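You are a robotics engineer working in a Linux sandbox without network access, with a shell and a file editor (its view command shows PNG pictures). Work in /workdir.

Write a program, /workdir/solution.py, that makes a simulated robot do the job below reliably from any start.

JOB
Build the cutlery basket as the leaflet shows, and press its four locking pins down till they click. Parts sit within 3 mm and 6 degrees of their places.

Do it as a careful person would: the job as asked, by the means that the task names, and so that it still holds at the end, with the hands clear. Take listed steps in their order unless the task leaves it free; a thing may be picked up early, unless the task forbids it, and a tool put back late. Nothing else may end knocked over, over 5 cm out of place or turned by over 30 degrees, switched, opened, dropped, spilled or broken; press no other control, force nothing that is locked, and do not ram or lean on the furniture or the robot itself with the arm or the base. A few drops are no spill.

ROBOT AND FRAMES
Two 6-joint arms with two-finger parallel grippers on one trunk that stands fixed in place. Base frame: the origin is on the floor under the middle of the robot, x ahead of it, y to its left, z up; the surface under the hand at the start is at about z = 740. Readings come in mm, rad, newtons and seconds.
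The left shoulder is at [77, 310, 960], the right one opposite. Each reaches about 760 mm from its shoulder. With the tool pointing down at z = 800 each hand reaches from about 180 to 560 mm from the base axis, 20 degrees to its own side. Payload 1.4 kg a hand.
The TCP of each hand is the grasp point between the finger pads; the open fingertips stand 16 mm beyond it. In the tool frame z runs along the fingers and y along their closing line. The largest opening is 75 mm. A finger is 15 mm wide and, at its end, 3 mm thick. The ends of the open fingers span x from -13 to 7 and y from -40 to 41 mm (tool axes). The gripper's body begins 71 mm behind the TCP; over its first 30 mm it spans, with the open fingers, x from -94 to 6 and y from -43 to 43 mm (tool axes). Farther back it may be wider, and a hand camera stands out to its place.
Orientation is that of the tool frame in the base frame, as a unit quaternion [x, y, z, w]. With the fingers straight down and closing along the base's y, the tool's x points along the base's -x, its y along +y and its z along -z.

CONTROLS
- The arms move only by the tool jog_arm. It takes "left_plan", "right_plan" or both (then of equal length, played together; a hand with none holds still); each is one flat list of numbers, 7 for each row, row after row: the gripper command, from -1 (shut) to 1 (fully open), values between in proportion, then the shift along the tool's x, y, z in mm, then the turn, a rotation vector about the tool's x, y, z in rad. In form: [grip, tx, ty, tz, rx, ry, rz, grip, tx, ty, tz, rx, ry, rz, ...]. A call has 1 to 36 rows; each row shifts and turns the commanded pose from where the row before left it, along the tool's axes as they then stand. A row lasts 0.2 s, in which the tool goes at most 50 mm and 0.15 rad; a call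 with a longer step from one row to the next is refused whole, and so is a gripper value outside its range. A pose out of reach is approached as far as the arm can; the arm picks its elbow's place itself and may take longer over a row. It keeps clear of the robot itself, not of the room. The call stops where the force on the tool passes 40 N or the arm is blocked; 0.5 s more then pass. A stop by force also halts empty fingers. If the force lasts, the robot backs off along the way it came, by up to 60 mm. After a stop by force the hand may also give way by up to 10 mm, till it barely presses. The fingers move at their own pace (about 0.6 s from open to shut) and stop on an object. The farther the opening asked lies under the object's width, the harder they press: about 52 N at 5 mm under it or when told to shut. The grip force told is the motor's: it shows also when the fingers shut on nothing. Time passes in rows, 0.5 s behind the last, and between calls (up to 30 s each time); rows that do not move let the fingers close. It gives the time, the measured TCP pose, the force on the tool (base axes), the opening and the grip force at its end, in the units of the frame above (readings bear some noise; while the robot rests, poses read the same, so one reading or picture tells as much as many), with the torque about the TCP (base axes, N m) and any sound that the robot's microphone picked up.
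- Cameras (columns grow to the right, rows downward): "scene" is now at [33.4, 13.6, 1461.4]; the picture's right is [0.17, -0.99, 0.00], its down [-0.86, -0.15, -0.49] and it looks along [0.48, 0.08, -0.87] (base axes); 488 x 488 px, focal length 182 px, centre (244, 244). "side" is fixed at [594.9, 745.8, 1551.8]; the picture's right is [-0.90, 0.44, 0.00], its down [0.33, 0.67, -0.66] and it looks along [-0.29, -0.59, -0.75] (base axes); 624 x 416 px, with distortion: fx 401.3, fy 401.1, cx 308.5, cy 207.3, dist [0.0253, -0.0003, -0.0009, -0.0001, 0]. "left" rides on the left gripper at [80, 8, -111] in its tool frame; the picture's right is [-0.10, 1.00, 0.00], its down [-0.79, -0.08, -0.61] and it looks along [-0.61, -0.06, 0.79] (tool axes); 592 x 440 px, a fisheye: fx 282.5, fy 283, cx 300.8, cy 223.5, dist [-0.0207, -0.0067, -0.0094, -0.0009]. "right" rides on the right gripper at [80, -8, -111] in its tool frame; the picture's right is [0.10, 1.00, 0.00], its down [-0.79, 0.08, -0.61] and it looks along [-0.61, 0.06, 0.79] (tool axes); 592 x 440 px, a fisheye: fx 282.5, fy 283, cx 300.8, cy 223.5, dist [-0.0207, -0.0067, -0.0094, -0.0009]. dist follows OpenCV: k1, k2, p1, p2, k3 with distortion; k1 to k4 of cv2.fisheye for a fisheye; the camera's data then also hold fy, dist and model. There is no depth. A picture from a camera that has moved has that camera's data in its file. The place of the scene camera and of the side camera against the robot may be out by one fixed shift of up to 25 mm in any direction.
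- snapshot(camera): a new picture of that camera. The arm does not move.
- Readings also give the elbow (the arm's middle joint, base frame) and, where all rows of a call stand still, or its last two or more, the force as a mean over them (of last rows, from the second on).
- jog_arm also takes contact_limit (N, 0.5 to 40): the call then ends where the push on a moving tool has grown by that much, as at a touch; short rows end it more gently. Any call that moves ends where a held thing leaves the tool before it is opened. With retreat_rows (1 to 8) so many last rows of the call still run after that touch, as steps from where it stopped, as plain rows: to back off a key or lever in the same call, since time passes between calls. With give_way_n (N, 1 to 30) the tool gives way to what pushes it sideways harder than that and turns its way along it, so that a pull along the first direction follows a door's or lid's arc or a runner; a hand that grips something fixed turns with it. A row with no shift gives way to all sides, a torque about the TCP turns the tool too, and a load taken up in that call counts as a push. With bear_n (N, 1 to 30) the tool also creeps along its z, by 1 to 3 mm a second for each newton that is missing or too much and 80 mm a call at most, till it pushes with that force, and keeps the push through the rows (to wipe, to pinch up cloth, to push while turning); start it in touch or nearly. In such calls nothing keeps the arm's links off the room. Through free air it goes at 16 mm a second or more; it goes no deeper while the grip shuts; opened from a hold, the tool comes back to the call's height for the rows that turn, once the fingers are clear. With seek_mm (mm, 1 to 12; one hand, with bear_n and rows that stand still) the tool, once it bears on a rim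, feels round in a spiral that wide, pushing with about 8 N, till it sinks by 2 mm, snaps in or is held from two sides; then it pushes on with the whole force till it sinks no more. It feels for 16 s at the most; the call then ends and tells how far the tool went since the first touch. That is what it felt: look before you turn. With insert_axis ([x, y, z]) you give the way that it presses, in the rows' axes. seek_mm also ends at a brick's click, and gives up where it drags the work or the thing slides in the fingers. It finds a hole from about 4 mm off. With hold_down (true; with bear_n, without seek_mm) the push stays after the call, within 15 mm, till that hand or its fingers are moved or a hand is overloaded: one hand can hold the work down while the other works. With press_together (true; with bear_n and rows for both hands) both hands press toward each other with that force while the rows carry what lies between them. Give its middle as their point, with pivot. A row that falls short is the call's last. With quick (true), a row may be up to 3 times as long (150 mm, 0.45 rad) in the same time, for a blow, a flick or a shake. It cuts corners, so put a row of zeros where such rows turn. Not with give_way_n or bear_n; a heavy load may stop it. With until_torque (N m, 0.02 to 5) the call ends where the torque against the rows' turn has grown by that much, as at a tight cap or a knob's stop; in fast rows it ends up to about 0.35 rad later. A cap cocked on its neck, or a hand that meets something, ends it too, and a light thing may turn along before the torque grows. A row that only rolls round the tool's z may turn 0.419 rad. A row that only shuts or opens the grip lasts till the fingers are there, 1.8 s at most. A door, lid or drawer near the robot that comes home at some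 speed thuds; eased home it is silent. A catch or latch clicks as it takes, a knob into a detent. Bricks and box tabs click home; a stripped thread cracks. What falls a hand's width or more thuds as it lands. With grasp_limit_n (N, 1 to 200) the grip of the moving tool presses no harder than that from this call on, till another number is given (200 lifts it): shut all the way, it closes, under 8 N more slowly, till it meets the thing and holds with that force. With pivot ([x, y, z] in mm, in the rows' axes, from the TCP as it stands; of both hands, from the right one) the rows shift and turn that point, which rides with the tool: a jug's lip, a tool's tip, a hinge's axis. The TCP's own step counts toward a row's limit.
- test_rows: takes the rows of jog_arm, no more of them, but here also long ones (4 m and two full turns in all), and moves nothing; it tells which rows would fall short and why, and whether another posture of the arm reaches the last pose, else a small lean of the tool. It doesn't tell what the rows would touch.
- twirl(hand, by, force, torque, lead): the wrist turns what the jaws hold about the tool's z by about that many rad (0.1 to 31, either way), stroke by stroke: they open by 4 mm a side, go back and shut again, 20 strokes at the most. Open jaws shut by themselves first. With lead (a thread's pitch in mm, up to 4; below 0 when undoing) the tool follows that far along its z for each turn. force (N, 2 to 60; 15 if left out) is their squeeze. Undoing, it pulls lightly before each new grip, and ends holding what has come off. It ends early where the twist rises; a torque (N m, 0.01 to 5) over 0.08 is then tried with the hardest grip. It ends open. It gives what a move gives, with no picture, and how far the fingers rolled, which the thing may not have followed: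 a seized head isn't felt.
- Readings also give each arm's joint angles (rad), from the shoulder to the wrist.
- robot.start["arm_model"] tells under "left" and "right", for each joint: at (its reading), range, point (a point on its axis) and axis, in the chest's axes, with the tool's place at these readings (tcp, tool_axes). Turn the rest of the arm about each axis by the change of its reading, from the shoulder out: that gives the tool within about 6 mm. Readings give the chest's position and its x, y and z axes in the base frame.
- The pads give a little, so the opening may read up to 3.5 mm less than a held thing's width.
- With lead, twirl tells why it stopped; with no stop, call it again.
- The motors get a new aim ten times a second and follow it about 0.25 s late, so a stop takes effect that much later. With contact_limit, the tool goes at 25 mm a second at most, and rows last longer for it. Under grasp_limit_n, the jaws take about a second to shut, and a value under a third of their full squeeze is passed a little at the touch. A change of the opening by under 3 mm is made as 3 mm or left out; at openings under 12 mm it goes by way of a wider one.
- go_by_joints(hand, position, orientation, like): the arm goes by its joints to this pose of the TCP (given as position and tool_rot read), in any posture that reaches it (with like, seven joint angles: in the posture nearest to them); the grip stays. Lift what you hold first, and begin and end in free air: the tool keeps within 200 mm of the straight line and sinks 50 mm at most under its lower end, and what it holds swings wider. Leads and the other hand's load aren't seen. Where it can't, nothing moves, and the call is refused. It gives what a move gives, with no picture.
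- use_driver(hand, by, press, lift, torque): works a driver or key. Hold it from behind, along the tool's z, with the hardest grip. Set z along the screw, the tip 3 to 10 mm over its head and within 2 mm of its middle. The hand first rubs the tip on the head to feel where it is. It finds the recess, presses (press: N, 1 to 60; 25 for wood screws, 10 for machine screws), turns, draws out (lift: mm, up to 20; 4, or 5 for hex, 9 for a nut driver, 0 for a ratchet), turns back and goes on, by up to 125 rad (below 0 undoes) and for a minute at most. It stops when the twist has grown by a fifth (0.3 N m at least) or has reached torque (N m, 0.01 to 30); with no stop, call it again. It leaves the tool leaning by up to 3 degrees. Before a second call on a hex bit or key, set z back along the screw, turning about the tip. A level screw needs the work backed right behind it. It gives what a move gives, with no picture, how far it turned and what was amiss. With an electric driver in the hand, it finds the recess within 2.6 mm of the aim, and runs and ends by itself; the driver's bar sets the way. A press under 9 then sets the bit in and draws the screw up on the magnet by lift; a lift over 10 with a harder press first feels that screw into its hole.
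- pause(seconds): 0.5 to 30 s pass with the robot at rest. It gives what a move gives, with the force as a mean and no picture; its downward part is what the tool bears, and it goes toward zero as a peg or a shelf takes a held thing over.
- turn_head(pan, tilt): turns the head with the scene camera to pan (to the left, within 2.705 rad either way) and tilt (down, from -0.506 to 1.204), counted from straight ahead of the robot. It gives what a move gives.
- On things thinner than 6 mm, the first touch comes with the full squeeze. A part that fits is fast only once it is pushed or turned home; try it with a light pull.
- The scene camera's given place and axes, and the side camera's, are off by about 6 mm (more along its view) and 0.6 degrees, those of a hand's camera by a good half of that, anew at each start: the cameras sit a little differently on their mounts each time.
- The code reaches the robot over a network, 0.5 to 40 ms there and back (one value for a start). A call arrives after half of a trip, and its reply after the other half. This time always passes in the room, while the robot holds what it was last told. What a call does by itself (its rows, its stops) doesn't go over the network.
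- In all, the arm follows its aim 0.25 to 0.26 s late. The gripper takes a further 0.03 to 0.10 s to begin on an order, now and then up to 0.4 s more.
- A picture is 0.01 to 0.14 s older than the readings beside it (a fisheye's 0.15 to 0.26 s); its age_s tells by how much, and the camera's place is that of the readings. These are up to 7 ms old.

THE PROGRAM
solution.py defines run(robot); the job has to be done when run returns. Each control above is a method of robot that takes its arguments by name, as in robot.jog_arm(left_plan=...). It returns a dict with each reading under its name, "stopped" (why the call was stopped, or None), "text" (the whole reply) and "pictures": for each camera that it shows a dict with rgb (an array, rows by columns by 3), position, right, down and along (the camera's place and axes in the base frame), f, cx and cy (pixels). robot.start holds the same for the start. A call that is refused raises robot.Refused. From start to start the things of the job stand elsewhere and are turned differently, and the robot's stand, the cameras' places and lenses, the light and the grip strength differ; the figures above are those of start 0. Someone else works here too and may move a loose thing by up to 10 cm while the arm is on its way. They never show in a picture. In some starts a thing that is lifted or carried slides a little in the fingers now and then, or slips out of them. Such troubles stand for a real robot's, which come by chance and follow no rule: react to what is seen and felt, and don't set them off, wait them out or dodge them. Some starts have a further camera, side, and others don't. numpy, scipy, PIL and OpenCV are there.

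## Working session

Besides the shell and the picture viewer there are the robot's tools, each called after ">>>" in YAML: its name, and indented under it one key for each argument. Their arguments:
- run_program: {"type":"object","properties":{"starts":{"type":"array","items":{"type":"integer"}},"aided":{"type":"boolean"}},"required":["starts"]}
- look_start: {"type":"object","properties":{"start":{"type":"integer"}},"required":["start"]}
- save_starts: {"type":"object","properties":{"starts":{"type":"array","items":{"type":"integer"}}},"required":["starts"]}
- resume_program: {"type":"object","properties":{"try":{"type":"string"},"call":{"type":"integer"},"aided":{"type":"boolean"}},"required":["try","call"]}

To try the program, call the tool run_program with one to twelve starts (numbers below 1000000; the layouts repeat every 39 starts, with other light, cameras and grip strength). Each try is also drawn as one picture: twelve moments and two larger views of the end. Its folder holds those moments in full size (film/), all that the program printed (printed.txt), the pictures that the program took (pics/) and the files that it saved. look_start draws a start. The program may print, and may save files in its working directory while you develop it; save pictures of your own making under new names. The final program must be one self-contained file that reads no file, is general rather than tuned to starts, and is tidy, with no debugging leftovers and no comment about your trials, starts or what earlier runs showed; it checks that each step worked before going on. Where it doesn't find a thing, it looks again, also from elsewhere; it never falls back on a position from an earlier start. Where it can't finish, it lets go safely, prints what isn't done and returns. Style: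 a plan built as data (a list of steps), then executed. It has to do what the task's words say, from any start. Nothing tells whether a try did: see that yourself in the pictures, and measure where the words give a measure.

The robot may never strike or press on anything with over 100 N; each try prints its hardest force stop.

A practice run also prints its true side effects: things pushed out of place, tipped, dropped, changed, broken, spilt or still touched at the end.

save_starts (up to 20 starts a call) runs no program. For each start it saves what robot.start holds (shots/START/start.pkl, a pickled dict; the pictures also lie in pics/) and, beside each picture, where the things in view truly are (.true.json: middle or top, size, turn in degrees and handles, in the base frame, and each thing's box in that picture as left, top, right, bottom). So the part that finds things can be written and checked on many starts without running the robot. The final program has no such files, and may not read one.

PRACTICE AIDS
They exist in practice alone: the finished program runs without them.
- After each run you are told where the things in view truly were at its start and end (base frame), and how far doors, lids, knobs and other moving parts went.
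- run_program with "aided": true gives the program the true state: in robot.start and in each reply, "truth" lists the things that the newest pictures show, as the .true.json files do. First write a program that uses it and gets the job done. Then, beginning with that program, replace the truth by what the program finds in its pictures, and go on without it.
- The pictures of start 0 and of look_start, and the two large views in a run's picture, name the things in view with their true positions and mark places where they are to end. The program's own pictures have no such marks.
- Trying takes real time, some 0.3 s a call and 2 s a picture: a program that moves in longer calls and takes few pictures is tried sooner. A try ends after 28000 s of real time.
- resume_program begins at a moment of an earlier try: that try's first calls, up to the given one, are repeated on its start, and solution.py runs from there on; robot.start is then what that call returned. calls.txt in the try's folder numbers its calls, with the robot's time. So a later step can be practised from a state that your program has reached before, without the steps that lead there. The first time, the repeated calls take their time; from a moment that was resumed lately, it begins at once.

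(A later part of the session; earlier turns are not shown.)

```bash
cd /workdir; cat src/a_base.py src/f_arm.py src/g_plan.py
```

```text
"""Builds the cutlery basket: dividers, corner posts, top rail and locking pins.

The arms' readings are only roughly true, so everything is measured with the hand
cameras.  A Kalman filter holds the poses of all things, of the parts in the fingers and
the errors of both arms, and fits the things' edges to every picture.  Lengths are in mm.
"""
import itertools
from dataclasses import dataclass

import cv2
import numpy as np
from scipy.spatial.transform import Rotation

TABLE = 740.0
X, Y, Z = np.eye(3)
DEG = np.pi / 180


class Trouble(Exception):
    """A step did not work out."""


# ---------------------------------------------------------------- poses

def rot(vector):
    vector = np.array(vector, float)
    return Rotation.from_rotvec(vector.reshape(-1, 3)).as_matrix().reshape(vector.shape + (3,))


def rotvec(matrix):
    return Rotation.from_matrix(np.array(matrix)).as_rotvec()


def frame(axes=np.eye(3), origin=(0, 0, 0)):
    axes, origin = np.asarray(axes, float), np.asarray(origin, float)
    pose = np.zeros(np.broadcast_shapes(axes.shape[:-2], origin.shape[:-1]) + (4, 4))
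    pose[..., :3, :3], pose[..., :3, 3], pose[..., 3, 3] = axes, origin, 1
    return pose


def at(x=0.0, y=0.0, z=0.0, yaw=0.0):
    return frame(rot(Z * yaw), (x, y, z))


def turned(vector):
    return frame(rot(vector))


def moved(pose, step):
    return frame(origin=step) @ pose


def inverse(pose):
    return np.linalg.inv(pose)


def apply(pose, points):
    return np.asarray(points, float) @ np.swapaxes(pose[..., :3, :3], -1, -2) + (
        pose[..., None, :3, 3] if pose.ndim > 2 else pose[:3, 3])


def yaw_of(pose):
    return np.arctan2(pose[1, 0], pose[0, 0])


def wrap(angle, period=2 * np.pi):
    return (angle + period / 2) % period - period / 2


def norm(vectors):
    return np.linalg.norm(vectors, axis=-1)


def unit(vectors):
    vectors = np.asarray(vectors, float)
    return vectors / (norm(vectors)[..., None] + 1e-12)


def dot(a, b):
    return (a * b).sum(-1)


def angle_between(a, b):
    return np.arccos(np.clip(dot(unit(a), unit(b)), -1, 1))


def along(axis, origin=(0, 0, 0)):
    """Frames whose z is the given axis."""
    axis = unit(axis)
    side = unit(np.cross(np.where(abs(axis[..., 2:]) > 0.9, -X, Z), axis))
    return frame(np.stack([np.cross(side, axis), side, axis], -1), origin)


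def adjoint(pose):
    """Turns a small motion in a frame's own axes into one about the base's origin."""
    axes = pose[..., :3, :3]
    return np.block([[axes, np.cross(pose[..., :3, 3:], axes, axis=-2)], [0 * axes, axes]])


def between(a, b, shares):
    shares = np.asarray(shares, float)[:, None]
    turn = rotvec(a[:3, :3].T @ b[:3, :3])
    return frame(a[:3, :3] @ rot(shares * turn), a[:3, 3] + shares * (b[:3, 3] - a[:3, 3]))


def combos(*lists):
    return np.array(list(itertools.product(*lists)), float)


# ---------------------------------------------------------------- kinematics

MIRROR = np.diag([1.0, -1.0, 1.0, 1.0])
SHOULDER = np.array([60.0, -300.0, 960.1])
SHOULDER_OUT, UPPER_ARM, WRIST, HAND, TCP_OFFSET = 20.0, 264.0, 74.0, 166.3, 44.0
FOREARM, FOREARM_BEND = np.hypot(245, 60), np.arctan2(60, 245)
JOINT_LOW = np.array([-2.583, -1.536, 0.40, -1.536, 0.035, -2.059])
JOINT_HIGH = np.array([3.019, 2.059, 3.054, 1.536, 3.107, 2.059])


def sided(side, pose):
    """The left arm is the mirror image of the right one."""
    return MIRROR @ pose @ MIRROR if side == "left" else pose


def wrist_axes(swing, pitch, lean):
    out = np.stack([np.cos(swing), np.sin(swing), 0 * swing], -1)
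    across = np.cross(Z, out)
    ahead = np.sin(pitch)[..., None] * out + np.cos(pitch)[..., None] * Z
    hinge = np.cross(across, ahead)
    sin, cos = np.sin(lean)[..., None], np.cos(lean)[..., None]
    return out, across, ahead, np.stack([hinge, sin * across - cos * ahead, sin * ahead + cos * across], -1)


def chain(side, q):
    """The tool's pose, and a point and the axis of each joint."""
    q = np.moveaxis(np.asarray(q, float), -1, 0)
    out, across, ahead, axes = wrist_axes(q[0], q[1] + q[2] + q[3], q[4])

    def link(length, angle):
        return length * (np.sin(angle)[..., None] * out + np.cos(angle)[..., None] * Z)

    shoulder = SHOULDER + SHOULDER_OUT * out
    elbow = shoulder + link(UPPER_ARM, q[1])
    wrist = elbow + link(FOREARM, q[1] + q[2] - FOREARM_BEND)
    centre = wrist + WRIST * ahead
    tool = axes @ rot(q[5][..., None] * Z)
    pose = frame(tool, centre + HAND * tool[..., 2] + TCP_OFFSET * tool[..., 0])
    points = np.stack([SHOULDER + 0 * out, shoulder, elbow, wrist, centre, centre], -2)
    hinges = np.stack([Z + 0 * out, across, across, across, axes[..., 0], axes[..., 2]], -2)
    if side == "left":
        points, hinges = points * [1, -1, 1], hinges * [-1, 1, -1]
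    return sided(side, pose), points, hinges


def forward(side, q):
    return chain(side, q)[0]


def joint_motions(side, q):
    """The motion about the base's origin that each joint gives (6 by 6)."""
    _, points, hinges = chain(side, q)
    return np.concatenate([np.cross(points, hinges), hinges], -1).swapaxes(-1, -2)


def solve_joints(side, pose):
    """Joint angles for tool poses, and how far (rad) they keep from the joints' ends."""
    pose = sided(side, pose)
    tool_x, tool_z = pose[..., :3, 0], pose[..., :3, 2]
    centre = pose[..., :3, 3] - HAND * tool_z - TCP_OFFSET * tool_x - SHOULDER
    swing = np.arctan2(centre[..., 1], centre[..., 0])
    out = np.stack([np.cos(swing), np.sin(swing), 0 * swing], -1)
    pitch = np.arctan2(dot(tool_z, out), tool_z[..., 2]) % (2 * np.pi)
    lean = np.arccos(np.clip(dot(tool_z, np.cross(Z, out)), -1, 1))
    axes = wrist_axes(swing, pitch, lean)[3]
    roll = np.arctan2(dot(tool_x, axes[..., 1]), dot(tool_x, axes[..., 0]))
    reach = dot(centre, out) - SHOULDER_OUT - WRIST * np.sin(pitch)
    rise = centre[..., 2] - WRIST * np.cos(pitch)
    cos = (reach ** 2 + rise ** 2 - UPPER_ARM ** 2 - FOREARM ** 2) / (2 * UPPER_ARM * FOREARM)
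    bend = np.arccos(np.clip(cos, -1, 1))
    lift = np.arctan2(reach, rise) - np.arctan2(FOREARM * np.sin(bend), UPPER_ARM + FOREARM * np.cos(bend))
    elbow = bend + FOREARM_BEND
    q = np.stack([swing, lift, elbow, pitch - lift - elbow, lean, roll], -1)
    return q, np.minimum(q - JOINT_LOW, JOINT_HIGH - q).min(-1) - np.maximum(cos - 1, 0)


def gravity_loads(side, q):
    """The weight's torque on each joint, in rough units (kg m)."""
    pose, points, hinges = chain(side, q)
    elbow, wrist, centre = (points[..., i, :] for i in (2, 3, 4))
    masses = [(2, 1.3, (points[..., 1, :] + elbow) / 2), (3, 1.0, (elbow + wrist) / 2), (4, 0.45, (wrist + centre) / 2),
              (6, 0.8, centre + 60 * pose[..., :3, 2] + 8 * pose[..., :3, 0])]
    loads = np.zeros(np.shape(q))
    for joints, mass, place in masses:
        torque = dot(np.cross(place[..., None, :] - points, -Z), hinges)
        loads[..., :joints] += mass / 1000 * torque[..., :joints]
    return loads


# ---------------------------------------------------------------- moving an arm

STIFFNESS = np.array([80, 80, 80, 10, 10, 10]) * 1000.0
FRICTION = np.array([0.009, 0.021, 0.015, 0.013, 0.012, 0.009])
LEAST_RUN = np.array([0.012, 0.02, 0.025, 0.025, 0.02, 0.02])
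RUN_UP, RUN_SHARES = 20.0, np.array([0.7, 0.4, 0.2, 0.08, 0.0])
WIDEST = 75.0


def strides(poses):
    """The shift and the turn from each pose to the next."""
    steps = inverse(poses[:-1]) @ poses[1:]
    return np.hstack([steps[:, :3, 3], rotvec(steps[:, :3, :3])])


def raised(tool, height):
    """The tool's pose moved as nearly upward as the plane between its fingers allows."""
    return moved(tool, np.asarray(height)[..., None] * unit(Z - tool[..., 2:3, 1] * tool[..., :3, 1]))


class Arm(Hand):
    """The joints are springs with friction, so each one's aim has to lead it."""

    def __init__(self, robot, side, world):
        super().__init__(side, world, robot.start)
        self.robot, self.gap = robot, WIDEST
        self.lags = np.array([-FRICTION, FRICTION])
        self.adopt()
        self.runs, self.heard = np.zeros(6), ""

    def take_in(self, reply):
        for hand in self.world.hands:
            hand.read(reply)
        self.heard += reply["text"]
        self.reply = reply

    def adopt(self):
        """The robot now aims at where the arm is."""
        self.aim, self.strain, self.command = self.joints.copy(), np.zeros(6), forward(self.side, self.joints)

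    def reset_aim(self):
        self.adopt()
        self.take_in(self.robot.go_by_joints(hand=self.side, position=self.command[:3, 3].tolist(),
                                             orientation=Rotation.from_matrix(self.command[:3, :3]).as_quat().tolist(),
                                             like=np.insert(self.joints, 2, 0).tolist()))

    def play(self, aims, rests=1):
        """Sends joint aims as rows, rounded as the robot takes them."""
        aims = np.vstack([self.aim, np.clip(np.reshape(aims, (-1, 6)), JOINT_LOW + 0.01, JOINT_HIGH - 0.01)])
        steps = strides(forward(self.side, aims))
        parts = np.ceil(np.maximum(norm(steps[:, :3]) / 45, norm(steps[:, 3:]) / 0.135) + 1e-9).astype(int)
        rows = []
        for aim in (aim for a, b, n in zip(aims, aims[1:], parts) for aim in np.linspace(a, b, n + 1)[1:]):
            step = strides(np.array([self.command, forward(self.side, aim)]))[0]
            rows.append(np.append(step[:3].round(1), step[3:].round(4)))
            self.command = nudged(self.command, rows[-1])
        rows = np.insert(np.reshape(rows + [np.zeros(6)] * rests, (-1, 6)), 0, 2 * self.gap / WIDEST - 1, axis=1)
        for first in range(0, len(rows), 36):
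            self.take_in(self.robot.jog_arm(**{self.side + "_plan": rows[first:first + 36].ravel().tolist()}))
            if self.reply["stopped"]:
                self.adopt()
                raise Trouble(f"the {self.side} arm was {self.reply['stopped']}")
            if "out of reach" in self.reply["text"]:
                self.reset_aim()
                raise Trouble(f"the {self.side} arm fell short of its aim")
        self.aim = aims[-1]

    def lead(self):
        return self.aim - self.strain - self.joints

    def lag(self, step):
        return np.where(step > 0, self.lags[1], self.lags[0])

    def glide(self, path, pace=35.0):
        """Follows a path of joint angles, starting and ending gently; a push is kept up on the way."""
        path = np.vstack([self.joints, path])
        steps = strides(forward(self.side, path))
        done = np.cumsum([0, *np.maximum(norm(steps[:, :3]), 330 * norm(steps[:, 3:])) + 1e-6])
        marks = [0.0]
        while marks[-1] < done[-1]:
            marks.append(marks[-1] + min(pace, 5 + marks[-1], 2.5 + 0.45 * (done[-1] - marks[-1])))
        path = np.transpose([np.interp(marks, done, angles) for angles in path.T])
        lead, aims = self.lead(), []
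        for step, joints in zip(np.diff(path, axis=0), path[1:]):
            lead = lead + np.clip(abs(step) / 0.001 - 0.3, 0, 1) * (self.lag(step) - lead)
            aims.append(joints + lead + self.strain)
        self.play(aims, rests=2)

    def slide(self, goal, pace=20.0):
        """Takes the tool straight to a pose."""
        self.glide(self.joints_for(between(self.tool(), goal, np.linspace(0, 1, 9)[1:]))[0], pace)

    def rise(self, height):
        self.strain = np.zeros(6)
        self.slide(raised(self.tool(), height))

    def run_in(self, goal, points, beyond=0.0):
        """Comes down to a pose, or on past it, with all joints moving, so that none of them sticks.

        A run that ends at the pose tells how far the joints lag."""
        joints = self.joints_for(goal)[0]
        start = raised(goal, RUN_UP)
        back = self.joints_for(start)[0] - joints
        signs = np.where(abs(back) < 0.3 * LEAST_RUN, combos(*[(-1, 1)] * 6), np.sign(back))
        runs = signs * np.maximum(abs(back), LEAST_RUN)
        astray = norm(apply(self.tool_at(joints + runs), points) - apply(start, points)).max(1)
        back = runs[(astray + 0.7 * (signs * self.runs < 0).sum(1)).argmin()]
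        path = [joints + share * back for share in RUN_SHARES]
        path += [self.joints_for(raised(goal, -depth))[0] for depth in np.linspace(0, beyond, 1 + int(np.ceil(beyond / 2.5)))[1:]]
        self.runs, self.strain = back, np.zeros(6)
        self.play([joints + back + self.lag(back)] * 2 + list(path + self.lag(-back)), rests=2)
        if not beyond:
            error = joints - self.joints
            self.lags[(back < 0).astype(int), np.arange(6)] += np.where(abs(error) > 0.003, 0.8, 0.45) * error
            self.lags = np.clip(self.lags, [-FRICTION - 0.04, FRICTION - 0.04], [0.04 - FRICTION, FRICTION + 0.04])

    def torques(self, force, point):
        """What it takes of the joints to push down so hard with a point that rides with the tool."""
        joints = self.joints + self.errors[:6] + self.errors[6:12] * gravity_loads(self.side, self.joints)
        place = apply(forward(self.side, joints), point)
        return np.concatenate([-force * Z, np.cross(place, -force * Z)]) @ joint_motions(self.side, joints)

    def push(self, force, point, rests=2):
        """Winds up the joints' springs till they push down with that force."""
        strain = self.torques(force, point) / STIFFNESS
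        rows = 2 + int(abs(strain - self.strain).max() / 0.025)
        self.play(self.aim - self.strain + np.linspace(self.strain, strain, rows + 1)[1:], rests)
        self.strain = strain

    def grip(self, gap):
        self.gap = gap
        self.play([], rests=2)

    def miss(self, goal, points):
        """How far points that ride with the tool are from where the goal pose has them."""
        return apply(goal, points) - apply(self.tool(), points)


# ---------------------------------------------------------------- planning

DOWN = turned(np.pi * Y)
LEAST_MARGIN = 0.07
SIGHT = unit([-0.22, 0, 0.97])


def arm_balls(arm, joints, opening, cargo=()):
    """Centres and radii of balls that cover the gripper, the wrist and the things given with their poses in the tool."""
    balls = np.vstack([gripper_balls(arm.side, opening)] + [
        np.column_stack([apply(pose, shape.balls()[:, :3]), shape.balls()[:, 3]]) for shape, pose in cargo])
    _, points, hinges = chain(arm.side, joints)
    elbow, wrist, centre = (points[..., i, :] for i in (2, 3, 4))
    links = [centre + 65 * arm.outward * hinges[..., 4, :], *(wrist + share * (elbow - wrist) for share in (0, 0.3, 0.6, 0.9))]
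    return np.concatenate([apply(arm.tool_at(joints), balls[:, :3]), np.stack(links, -2)], -2), np.append(balls[:, 3], [50] * 5)


def clearance(arm, joints, opening, solids, cargo=()):
    """The least gap between the arm and the table, the solids or its own upper arm, for each posture."""
    centres, radii = arm_balls(arm, joints, opening, cargo)
    points = chain(arm.side, joints)[1]
    offsets, upper = centres[..., :-4, :] - points[..., 1:2, :], unit(points[..., 2:3, :] - points[..., 1:2, :])
    own = norm(offsets - np.clip(dot(offsets, upper), 0, UPPER_ARM)[..., None] * upper) - 45 - radii[:-4]
    return np.minimum((np.minimum(solids.distance(centres), centres[..., 2] - TABLE) - radii).min(-1), own.min(-1))


def awkwardness(joints, margin):
    """The cost of a posture: near the joints' ends and with the wrist bent far, the arm works less well."""
    cost = 0.25 / np.maximum(margin, 0.01) + 0.15 * joints[..., 5] ** 2 + 0.8 * (joints[..., 4] - np.pi / 2) ** 2
    return np.where(margin > 0.03, cost, np.inf)


def cheapest(costs, extra_cost, most=400, batch=20):
    """The index with the least sum of a known cost and one that is dear to work out, and that sum."""
    order = np.argsort(costs, axis=None)[:most]
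    best, least = None, np.inf
    for first in range(0, len(order), batch):
        some = order[first:first + batch]
        some = some[costs.flat[some] < least]
        if not len(some):
            break
        sums = costs.flat[some] + extra_cost(np.unravel_index(some, costs.shape))
        if sums.min() < least:
            best, least = np.unravel_index(some[sums.argmin()], costs.shape), sums.min()
    return best, least


def way_to(arm, goal, solids, cargo=(), room=18.0):
    """Joint angles that lead to those of the goal and keep clear of everything."""
    def escapes(joints):
        pose = forward(arm.side, joints)
        inward = unit((sided(arm.side, at(*SHOULDER)) - pose)[:3, 3] * [1, 1, 0])
        poses = [frame(rot(pitch * np.cross(Z, inward)) @ pose[:3, :3], pose[:3, 3] + up * Z + back * inward)
                 for up, back, pitch in combos((0, 45, 100, 170), (-50, 0, 70, 150), (0, 0.4))]
        options, margins = solve_joints(arm.side, np.array(poses))
        return np.vstack([joints, options[margins > 0.04]])

    def length(a, b):
        return norm((a - b) * [400, 400, 300, 200, 200, 100])

    ends = np.array([arm.joints, goal])
    gaps = clearance(arm, ends, arm.gap, solids, cargo)

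    def shortfall(a, b):
        path = np.linspace(a, b, 2 + int(length(a, b) / 22))
        places = forward(arm.side, path)[:, None, :3, 3]
        needed = np.minimum(room, (gaps - 3 + 0.12 * norm(places - forward(arm.side, ends)[:, :3, 3])).min(1))
        return max(0.0, (needed - clearance(arm, path, arm.gap, solids, cargo)).max())

    firsts, lasts = escapes(arm.joints), escapes(goal)
    lengths = length(arm.joints, firsts)[:, None] + length(firsts[:, None], lasts) + length(lasts, goal)
    known, best = {}, (np.inf, None)
    for i, j in zip(*np.unravel_index(np.argsort(lengths, axis=None), lengths.shape)):
        legs = (((i, None), arm.joints, firsts[i]), ((None, j), lasts[j], goal), ((i, j), firsts[i], lasts[j]))
        worst = 0.0
        for key, a, b in legs:
            if worst < best[0] and len(known) < 260:
                known[key] = known[key] if key in known else shortfall(a, b)
            worst = max(worst, known.get(key, np.inf))
        if worst < best[0]:
            best = worst, np.vstack([np.linspace(a, b, 12)[1:] for _, a, b in (legs[0], legs[2], legs[1])])
        if worst == 0:
            break
    if best[0] > 0.6 * room:
        raise Trouble(f"the {arm.side} arm finds no free way")
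    return best[1]


def vantage(arm, target, solids, cargo, distance, steepness=90 * DEG, keep_off=None, wish=None):
    """Joint angles at which the hand's camera looks at a place from about this far and this steeply."""
    tilts, headings, rolls, spans = combos(np.arange(0, 76, 12) * DEG, np.arange(0, 360, 24) * DEG,
                                           np.arange(0, 360, 30) * DEG, np.array([0.85, 1, 1.2, 1.45]) * distance).T
    axes = rot(tilts[:, None] * np.stack([np.cos(headings), np.sin(headings), 0 * tilts], -1)) @ rot(rolls[:, None] * Z) @ DOWN[:3, :3]
    sights = axes @ SIGHT
    eyes = target - spans[:, None] * sights
    poses = frame(axes, eyes - axes @ arm.mount[:3, 3])
    joints, margins = solve_joints(arm.side, poses)
    costs = (awkwardness(joints, margins) + 6 * np.log(spans / distance) ** 2 + 6 * (np.arcsin(-sights[:, 2]) - steepness) ** 2
             + 0.3 * norm(joints - arm.joints) + (wish(sights) if wish else 0))

    def extra_cost(index):
        joints, margin = arm.joints_for(poses[index])
        gap = clearance(arm, joints, arm.gap, solids, cargo)
        if keep_off:
            gap = np.minimum(gap, clearance(arm, joints, arm.gap, keep_off) - 15)
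        hidden = [solids.hide(eye, (target + 0.25 * (eye - target))[None])[0] for eye in eyes[index]]
        return np.where((margin > LEAST_MARGIN) & (gap > 28), 3.0 * np.array(hidden), np.inf)

    best, _ = cheapest(costs, extra_cost, 1200)
    return None if best is None else arm.joints_for(poses[best])[0]
```

```bash
cd /workdir; cat src/c_view.py src/d_world.py
```

```text
# ---------------------------------------------------------------- pictures

def nudged(pose, step):
    return pose @ frame(rot(step[3:]), step[:3])


def root_of(cov):
    values, vectors = np.linalg.eigh(cov)
    return vectors * np.sqrt(np.maximum(values, 1e-14))


def tint(rgb, colour):
    """How much pixels have of a colour."""
    red, green, blue = rgb[..., 0], rgb[..., 1], rgb[..., 2]
    if colour == BLUE:
        return blue - red
    if colour == YELLOW:
        return (red + green) / 2 - blue
    if colour == RED:
        return red - green
    return rgb.min(-1) if colour == WHITE else -rgb.max(-1)


class Solids:
    """Boxes and cylinders, each with its pose."""

    def __init__(self, placed):
        placed = [(shape.solids, pose) for shape, pose in placed]
        self.rows = np.vstack([np.zeros((0, 8))] + [rows for rows, _ in placed])
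        self.axes = np.vstack([np.zeros((0, 3, 3))] + [np.tile(pose[:3, :3], (len(rows), 1, 1)) for rows, pose in placed])
        self.centres = np.vstack([np.zeros((0, 3))] + [apply(pose, rows[:, :3]) for rows, pose in placed])
        self.halves, self.round = self.rows[:, 3:6], self.rows[:, 6] > 0

    def near(self, place, reach):
        """Those of the solids that come so near to a place."""
        some, keep = Solids([]), norm(np.maximum(abs(self._local(place)) - self.halves, 0)) < reach
        vars(some).update({name: values[keep] for name, values in vars(self).items()})
        return some

    def _local(self, points):
        flat = points.reshape(-1, 3) @ self.axes.transpose(1, 0, 2).reshape(3, -1)
        return flat.reshape(points.shape[:-1] + self.centres.shape) - np.einsum("si,sij->sj", self.centres, self.axes)

    def hide(self, eye, points, margin=0.0):
        """Which points lie behind a solid."""
        start = self._local(eye)
        way = self._local(points) - start + 1e-9
        halves = self.halves + margin
        first, second = (-halves - start) / way, (halves - start) / way
        enter, leave = np.minimum(first, second).max(-1), np.maximum(first, second).min(-1)
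        square = dot(way[..., :2], way[..., :2])
        middle = -dot(start[..., :2], way[..., :2]) / square
        spread = middle ** 2 - (dot(start[..., :2], start[..., :2]) - halves[:, 0] ** 2) / square
        spread = np.sign(spread) * np.sqrt(abs(spread))
        enter = np.where(self.round, np.maximum(enter, middle - spread), enter)
        leave = np.where(self.round, np.minimum(leave, middle + spread), leave)
        return ((enter < leave) & (leave > 0) & (enter < 1)).any(-1)

    def distance(self, points):
        """How far points are from the nearest solid."""
        x, y, z = np.moveaxis(abs(self._local(points)).astype(np.float32), -1, 0)
        a, b, c = self.halves.T.astype(np.float32)
        x, y, z = np.sqrt(x * x + self.round * y * y) - a, np.where(self.round, -a, y - b), z - c
        outside = np.sqrt(np.maximum(x, 0) ** 2 + np.maximum(y, 0) ** 2 + np.maximum(z, 0) ** 2)
        return (outside + np.minimum(np.maximum(np.maximum(x, y), z), 0)).min(-1, initial=1e3)


@dataclass
class Fit:
    """A shape fitted to a picture: the step from the guess, and what the edges tell of it."""
    step: np.ndarray
    weight: np.ndarray
    pull: np.ndarray
    points: int = 0
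    support: float = 0.0
    used: bool = False

    @property
    def leap(self):
        return norm(self.step[:3]) / 2 + 100 * norm(self.step[3:5])


class View:
    """A picture from a hand's fisheye camera."""
    STEP = 0.5

    def __init__(self, picture):
        self.rgb = cv2.GaussianBlur(np.asarray(picture["rgb"], np.float32), (0, 0), 0.6)
        self.focal = np.array([picture["f"], picture["fy"]])
        self.centre = np.array([picture["cx"], picture["cy"]])
        self.dist = picture["dist"]
        axes = rot(rotvec(np.transpose([picture["right"], picture["down"], picture["along"]])))
        self.pose = self.told_pose = frame(axes, picture["position"])
        self.hand, self.opening = None, 0.0
        rows, columns = np.indices(self.rgb.shape[:2])
        self.lens = (np.hypot(columns - self.centre[0], rows - self.centre[1]) < 277).astype(np.float32)
        self.lens[:2] = self.lens[-2:] = self.lens[:, :2] = self.lens[:, -2:] = 0
        self.free = self.lens

    def project(self, points):
        """Pixels of points that are given in the camera's frame."""
        radius = np.hypot(points[..., 0], points[..., 1]) + 1e-9
        angle = np.minimum(np.arctan2(radius, points[..., 2]), 1.25)
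        bent = angle * np.polyval([*self.dist[::-1], 1], angle * angle)
        return self.centre + self.focal * points[..., :2] * (bent / radius)[..., None]

    def pixels(self, points):
        return self.project(apply(inverse(self.pose), points))

    @staticmethod
    def sample(image, pixels):
        flat = pixels.reshape(-1, 2).astype(np.float32)
        padded = np.vstack([flat, np.zeros((-len(flat) % 256 or 256, 2), np.float32)]).reshape(-1, 256, 2)
        values = cv2.remap(image, padded, None, cv2.INTER_LINEAR)
        return values.reshape((-1,) + image.shape[2:])[:len(flat)].reshape(pixels.shape[:-1] + image.shape[2:])

    def outline(self, shape, pose, others, mask):
        """A shape's edge points in sight: pixel, normal, pixels per step of the pose, and their rows."""
        eye = self.pose[:3, 3]
        local = inverse(pose) @ self.pose
        rows = shape.outline(local[:3, 3])
        place, tangent, out = rows[:, :3], rows[:, 3:6], rows[:, 6:9]
        sight = unit(local[:3, 3] - place)
        across = np.cross(sight, tangent)
        steep = norm(across) > 0.2
        across = unit(across) * np.sign(dot(across, out))[:, None]
        pixel, ahead, aside = (self.project(apply(inverse(local), p)) for p in (place, place + tangent / 4, place + across / 4))
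        normal = unit((ahead - pixel)[:, ::-1] * [1, -1])
        gain = 4 * dot(aside - pixel, normal)
        normal *= np.sign(gain)[:, None]
        keep = steep & (self.sample(mask, pixel) > 0.99)
        probe = apply(pose, place + 0.4 * across + 1.5 * sight)
        keep[keep] = ~Solids([(shape, pose)]).hide(eye, probe[keep], -0.1)
        keep[keep] = ~others.hide(eye, probe[keep], 0.6)
        slopes = abs(gain)[:, None] * np.hstack([across, np.cross(place, across)])
        return pixel[keep], normal[keep], slopes[keep], rows[keep]

    def edges_near(self, pixel, normal, colours, reach, mask):
        """For each offset along the normals, the nearest edge of the right look and its strength."""
        offsets = np.arange(-reach - 2, reach + 2.1, self.STEP)
        places = pixel[:, None] + offsets[:, None] * normal[:, None]
        rgb = self.sample(self.rgb, places)
        contrast = np.zeros((len(pixel), len(offsets) - 6))
        slope = np.zeros_like(contrast)
        for colour in np.unique(colours):
            mine = colours == colour
            line = rgb[mine]
            inside, outside = line[:, :-6], line[:, 6:]
            if colour in (GREY, STEEL):
                slope[mine] = norm(line[:, 2:-4] - line[:, 4:-2])
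                plain = np.clip((0.42 - np.ptp(inside, axis=-1) / (inside.max(-1) + 20)) / 0.12, 0, 1)
                contrast[mine] = 2.4 * slope[mine] * plain / (np.maximum(inside, outside).mean(-1) + 25)
            else:
                amount = tint(line, colour)
                slope[mine] = amount[:, 2:-4] - amount[:, 4:-2]
                level = np.maximum(abs(amount[:, :-6]), abs(amount[:, 6:]))
                coloured = np.clip(amount[:, :-6] / (inside.max(-1) + 15) / 0.15 - 1, 0, 1) if colour < WHITE else 1
                contrast[mine] = 2 * slope[mine] * coloured / (level + 25)
        left, middle, right = slope[:, :-2], slope[:, 1:-1], slope[:, 2:]
        strength = np.clip((contrast[:, 1:-1] - 0.07) / 0.2, 0, 1)
        peak = (middle >= left) & (middle > right) & (strength > 0) & (self.sample(mask, places[:, 4:-4]) > 0.99)
        place = offsets[4:-4] + self.STEP * (right - left) / (2 * np.maximum(2 * middle - left - right, 1e-6))
        index = np.arange(peak.shape[1])
        before = np.maximum.accumulate(np.where(peak, index, -999), axis=1)
        after = np.minimum.accumulate(np.where(peak, index, 999)[:, ::-1], axis=1)[:, ::-1]
        nearest = np.clip(np.where(index - before < after - index, before, after), 0, index[-1])
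        return np.take_along_axis(place * peak, nearest, 1), np.take_along_axis(strength * peak, nearest, 1)

    def fit(self, shape, pose, cov, others, mask=None):
        """Fits a shape's edges, starting from a pose that is known as well as cov tells."""
        mask = self.free if mask is None else mask
        root, found, dice = root_of(cov), np.zeros(6), np.random.default_rng(0)
        for spread in (1.0, 0.25, 0.0):
            pixel, normal, slopes, rows = self.outline(shape, nudged(pose, root @ found), others, mask)
            if len(pixel) < 6:
                return Fit(np.zeros(6), np.zeros((6, 6)), np.zeros(6))
            gains = slopes @ root
            doubt = spread * np.percentile(norm(gains), 80)
            reach = int(np.clip(3 * doubt + 3, 3, 50))
            places, strengths = self.edges_near(pixel, normal, rows[:, 9], reach, mask)
            tries = found + 1.3 * spread * dice.normal(size=(int(np.clip(10 * doubt, 1, 70)), 6))
            tries[0] = found
            products = (gains[:, :, None] * gains[:, None]).reshape(-1, 36)
            points = np.arange(len(pixel))
            worth = min(1.0, 60 / len(pixel))
            for blur in np.geomspace(max(1.2, 0.7 * doubt), 0.7, 9 if spread else 4):
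                shifts = (tries - found) @ gains.T
                index = np.clip(np.rint((shifts + reach) / self.STEP).astype(int), 0, places.shape[1] - 1)
                edge = places[points, index]
                near = strengths[points, index] * np.exp(-0.5 * ((edge - shifts) / (1.3 * blur)) ** 2)
                weights = near * worth / blur ** 2
                pulls = (weights * (edge + gains @ found)) @ gains
                tries = np.linalg.solve((weights @ products).reshape(-1, 6, 6) + np.eye(6), pulls[..., None])[..., 0]
            best = np.argmax(worth * near.sum(1) - 0.4 * dot(tries, tries))
            guess, found = root @ found, tries[best]
        weights = weights[best]
        return Fit(root @ found, slopes.T @ (weights[:, None] * slopes), (weights * (edge[best] + slopes @ guess)) @ slopes,
                   len(pixel), near[best].mean())


# ---------------------------------------------------------------- the filter

# How far an arm may be out: the joints' zeros, their sag under weight, the arm's foot and the tool's
# place; then the rest, which changes slowly with posture, and the gears' play, which changes fast.
ARM_DOUBT = np.array([[0.008, 0.01, 0.006, 0.037, 0.022, 0.04], [0, 0.007, 0.005, 0.1, 0.2, 0],
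                      [8.5, 2, 1, 0.005, 0.012, 0.001], [0.7, 0.5, 3.5, 0.001, 0.002, 0.005],
                      [0.7, 0.7, 0.5, 0.003, 0.0035, 0.002], [0.0024, 0.0006, 0.0006, 0.001, 0.001, 0.001]])
DRIFT_TRAVEL, PLAY_TRAVEL = 0.6, 0.015
MOUNT_DOUBT = np.array([2.2, 2.2, 3.8, 0.005, 0.005, 0.005])
EDGE_DOUBT = np.diag(np.repeat([0.15, 0.0007], 3) ** 2)
MIDDLE = np.array([400.0, 0.0, 750.0])


def doubts(level, height, tilt, yaw):
    return np.array([level, level, height, tilt, tilt, yaw])


def corrected(pose, error):
    return frame(rot(error[..., 3:]) @ pose[..., :3, :3], pose[..., :3, 3] + error[..., :3])


class Thing:
    """Its pose is given in the base frame or, while a hand holds it, in that tool's frame."""

    def __init__(self, kind, pose, index, base):
        self.kind, self.shape, self.own_pose, self.index = kind, SHAPES[kind], pose, index
        self.base, self.hand, self.fit = base, None, None
        self.lost, self.locked, self.haunts, self.misses = False, False, [], []

    @property
    def pose(self):
        return self.hand.tool() @ self.own_pose if self.hand else self.own_pose

    @property
    def place(self):
        return self.pose[:3, 3]

    def rides_on(self, other):
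        return self is other or (self.base is not None and self.base.rides_on(other))


class Hand:
    """What is known of an arm: its readings, and how far the truth lies from them."""

    def __init__(self, side, world, start):
        self.side, self.world, self.outward = side, world, 1 if side == "left" else -1
        self.errors = np.zeros(ARM_DOUBT.size)
        self.index, self.mount_index = world.grow(ARM_DOUBT.ravel()), world.grow(MOUNT_DOUBT)
        self.joints = np.delete(start[side + "_joint angles"], 2)
        self.read(start)
        self.mount = self.told_mount = inverse(self.read_pose) @ View(start["pictures"][side]).told_pose
        world.hands.append(self)
        slopes = np.zeros((3, len(world.cov)))
        slopes[:, self.index] = self.error_terms(np.array([0.3, 0.4, 1.5, 1.1, np.pi / 2, 0]))[:3]
        world.update(slopes, np.eye(3) / 3.5 ** 2, np.zeros(3))

    def read(self, reply):
        pose = forward(self.side, np.delete(reply[self.side + "_joint angles"], 2))
        pose[:3, 3] = reply[self.side + "_position"]
        self._arrive(pose, max(0.0, reply[self.side + "_opening"]))

    def recall(self, view):
        """Takes the arm to be where it was when it took a picture."""
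        self._arrive(view.told_pose @ inverse(self.told_mount), view.opening)
        view.pose = self.camera()

    def _arrive(self, pose, opening):
        joints = solve_joints(self.side, pose)[0]
        travel = abs(joints - self.joints)
        kept = np.exp(-np.concatenate([np.full(6, norm(travel) / DRIFT_TRAVEL), travel / PLAY_TRAVEL]))
        self.errors[-12:] *= kept
        self.world.fade(self.index[-12:], kept, ARM_DOUBT[-2:].ravel())
        self.joints, self.opening, self.read_pose, self.terms = joints, opening, pose, self.error_terms(joints)

    def error_terms(self, joints):
        """The TCP's shift and the tool's turn that each of the arm's errors gives."""
        pose, motions = forward(self.side, joints), joint_motions(self.side, joints)
        here = frame(origin=pose[..., :3, 3])
        terms = [motions, motions * gravity_loads(self.side, joints)[..., None, :],
                 adjoint(frame(origin=MIDDLE)), adjoint(pose), adjoint(here), motions]
        return adjoint(inverse(here)) @ np.concatenate(np.broadcast_arrays(*terms), -1)

    def tool(self):
        return corrected(self.read_pose, self.terms @ self.errors)

    def tool_at(self, joints):
        return corrected(forward(self.side, joints), self.error_terms(joints) @ self.errors)

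    def joints_for(self, pose):
        """What the joints will read when the tool is truly at a pose, and how far that is from their ends."""
        joints, margin = solve_joints(self.side, corrected(pose, -self.terms @ self.errors))
        for _ in range(2):
            joints, margin = solve_joints(self.side, corrected(pose, -self.error_terms(joints) @ self.errors))
        return joints, margin

    def parts(self):
        """The shapes that make up the arm, with their poses."""
        _, (_, shoulder, elbow, wrist, centre, _), hinges = chain(self.side, self.joints)
        return [(gripper_shape(self.side, self.opening), self.tool()), (UPPER_ARM_ROD, along(elbow - shoulder, shoulder)),
                (FOREARM_ROD, along(elbow - wrist, wrist + 20 * Z)), (WRIST_MOTOR, along(self.outward * hinges[4], centre))]

    def camera(self):
        return self.tool() @ self.mount

    def motion(self, of_camera=False):
        """How the tool or the camera moves with the filter's state."""
        motion = np.zeros((6, len(self.world.cov)))
        motion[:, self.index] = adjoint(frame(origin=self.tool()[:3, 3])) @ self.terms
        if of_camera:
            motion[:, self.mount_index] = adjoint(self.camera())
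        return motion

    def mask(self, view):
        """The part of a picture that the gripper leaves free."""
        covered = np.zeros(view.lens.shape, np.uint8)
        for way, back, pad in finger_lines(self.side, self.opening):
            corners = np.vstack([back, pad[0] + 2.2 * (pad[1] - pad[0]), pad[0], back[0] - 19 * X])
            outline = view.project(apply(inverse(self.mount), corners))
            cv2.fillPoly(covered, [np.rint(outline).astype(np.int32)], 1)
            covered[int(outline[len(back) - 1, 1]):, 105:495] = 1
        return view.lens * (cv2.dilate(covered, np.ones((7, 7), np.uint8)) == 0)


class World:
    """The poses of all things and the arms' errors, with their joint covariance."""

    def __init__(self):
        self.cov = np.zeros((0, 0))
        self.things, self.hands = [], []
        self.fixtures = [(STAND, np.eye(4))]

    def grow(self, sigmas):
        index = len(self.cov) + np.arange(len(sigmas))
        self.cov = np.pad(self.cov, (0, len(sigmas)))
        self.cov[index, index] = np.square(sigmas)
        return index

    def fade(self, index, kept, sigmas):
        self.cov[index] *= kept[:, None]
        self.cov[:, index] *= kept
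        self.cov[index, index] += (1 - kept ** 2) * sigmas ** 2

    def of(self, *kinds):
        return [thing for thing in self.things if thing.kind in kinds]

    def solids(self, without=()):
        """All things and arms but those named."""
        arms = [part for hand in self.hands if hand not in without for part in hand.parts()]
        return Solids([(thing.shape, thing.pose) for thing in self.things
                       if thing not in without and not thing.lost] + arms + self.fixtures)

    def motion(self, thing):
        motion = thing.hand.motion() if thing.hand else np.zeros((6, len(self.cov)))
        motion[:, thing.index] = adjoint(thing.pose)
        return motion

    def _tie(self, thing, pose, motion, sigmas):
        """From now on the thing's error is that motion, and a doubt of its own."""
        link = np.eye(len(self.cov))
        link[thing.index] = np.linalg.solve(adjoint(pose), motion)
        self.cov = link @ self.cov @ link.T
        self.cov[thing.index, thing.index] += np.square(sigmas)

    def add(self, kind, pose, sigmas, base=None):
        thing = Thing(kind, pose, self.grow(np.zeros(6)), base)
        self.things.append(thing)
        self.put(thing, pose, sigmas, base)
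        return thing

    def put(self, thing, pose, sigmas, base=None):
        """Forgets where a thing was; it is now believed to be at this pose, resting on base."""
        self._tie(thing, pose, self.motion(base) if base else np.zeros((6, len(self.cov))), sigmas)
        thing.own_pose, thing.base, thing.hand = pose, base, None

    def turn_over(self, thing, turn):
        """Gives a thing another of the frames in which it looks the same."""
        self._tie(thing, thing.pose @ turn, self.motion(thing), np.zeros(6))
        thing.own_pose = thing.own_pose @ turn

    def hand_over(self, thing, hand, sigmas, base=None):
        """A hand takes the thing, or with None lets go of it."""
        pose = thing.pose
        self._tie(thing, pose, self.motion(thing) - (hand.motion() if hand else 0), sigmas)
        thing.own_pose, thing.hand, thing.base = inverse(hand.tool()) @ pose if hand else pose, hand, base

    def regrip(self, thing, pose, spread):
        """The held thing now has this pose in the tool, give or take spread times a unit error."""
        self.cov[thing.index], self.cov[:, thing.index] = 0, 0
        self.cov[np.ix_(thing.index, thing.index)] = spread @ spread.T
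        thing.own_pose = pose

    def loosen(self, thing, sigmas, pivot=None):
        """The thing may have moved by so much in its own or a pivot's frame, with all that rests on it."""
        spread = np.zeros((len(self.cov), 6))
        for rider in self.things:
            if rider.rides_on(thing):
                spread[rider.index] = adjoint(inverse(rider.pose) @ (thing.pose if pivot is None else pivot)) * sigmas
        self.cov += spread @ spread.T

    def doubt(self, thing, base, points):
        """The largest standard error in where points of a thing are against another, along x, y and z."""
        motion = self.motion(thing) - (self.motion(base) if base else 0)
        slopes = adjoint(frame(origin=-apply(thing.pose, points)))[:, :3] @ motion
        return np.sqrt(dot(slopes @ self.cov, slopes)).max(0)

    def displace(self, thing, pose, sigmas):
        """The thing is believed to have gone to this pose, with all that rests on it."""
        change = pose @ inverse(thing.pose)
        for rider in self.things:
            if rider.rides_on(thing):
                rider.own_pose = change @ rider.own_pose
        self.loosen(thing, sigmas)

    def update(self, slopes, weight, pull):
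        """Takes in a measurement of slopes @ state, given by its normal equations."""
        cross = self.cov @ slopes.T
        gain = cross @ np.linalg.inv(np.eye(len(pull)) + weight @ slopes @ cross)
        self.cov -= gain @ weight @ cross.T
        self.cov = (self.cov + self.cov.T) / 2
        step = gain @ pull
        for thing in self.things:
            thing.own_pose = nudged(thing.own_pose, step[thing.index])
        for hand in self.hands:
            hand.errors += step[hand.index]
            hand.mount = nudged(hand.mount, step[hand.mount_index])

    def match(self, view, shape, pose, motion, others, mask=None, least=0.35):
        """Fits a shape to a picture and, where enough of its edges show, learns from that."""
        view.pose = view.hand.camera()
        slopes = np.linalg.solve(adjoint(pose), motion - view.hand.motion(of_camera=True))
        fit = view.fit(shape, pose, slopes @ self.cov @ slopes.T + EDGE_DOUBT, others, mask)
        if fit.points >= 12 and fit.support > least + 2.5 / fit.points:
            soften = np.linalg.inv(np.eye(6) + fit.weight @ EDGE_DOUBT * (1 + fit.leap ** 2))
            self.update(slopes, soften @ fit.weight, soften @ fit.pull)
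            fit.used = True
        return fit

    def match_thing(self, view, thing, least=0.35):
        return self.match(view, thing.shape, thing.pose, self.motion(thing), self.solids([thing, view.hand]), None, least)

    def view_of(self, hand, picture):
        """A picture just taken; the fingers in it tell how the camera sits."""
        view = View(picture)
        view.hand, view.opening = hand, hand.opening
        hand.recall(view)
        held = Solids([(thing.shape, thing.pose) for thing in self.things if thing.hand is hand])
        self.match(view, fingers_shape(hand.side, hand.opening), hand.tool(), hand.motion(), held, view.lens, 0.45)
        view.free, view.pose = hand.mask(view), hand.camera()
        return view

    def see(self, view, things):
        view.hand.recall(view)
        for thing in things:
            for _ in range(3):
                thing.fit = self.match_thing(view, thing)
                if not thing.fit.used or thing.fit.leap < 3:
                    break
        view.pose = view.hand.camera()
```

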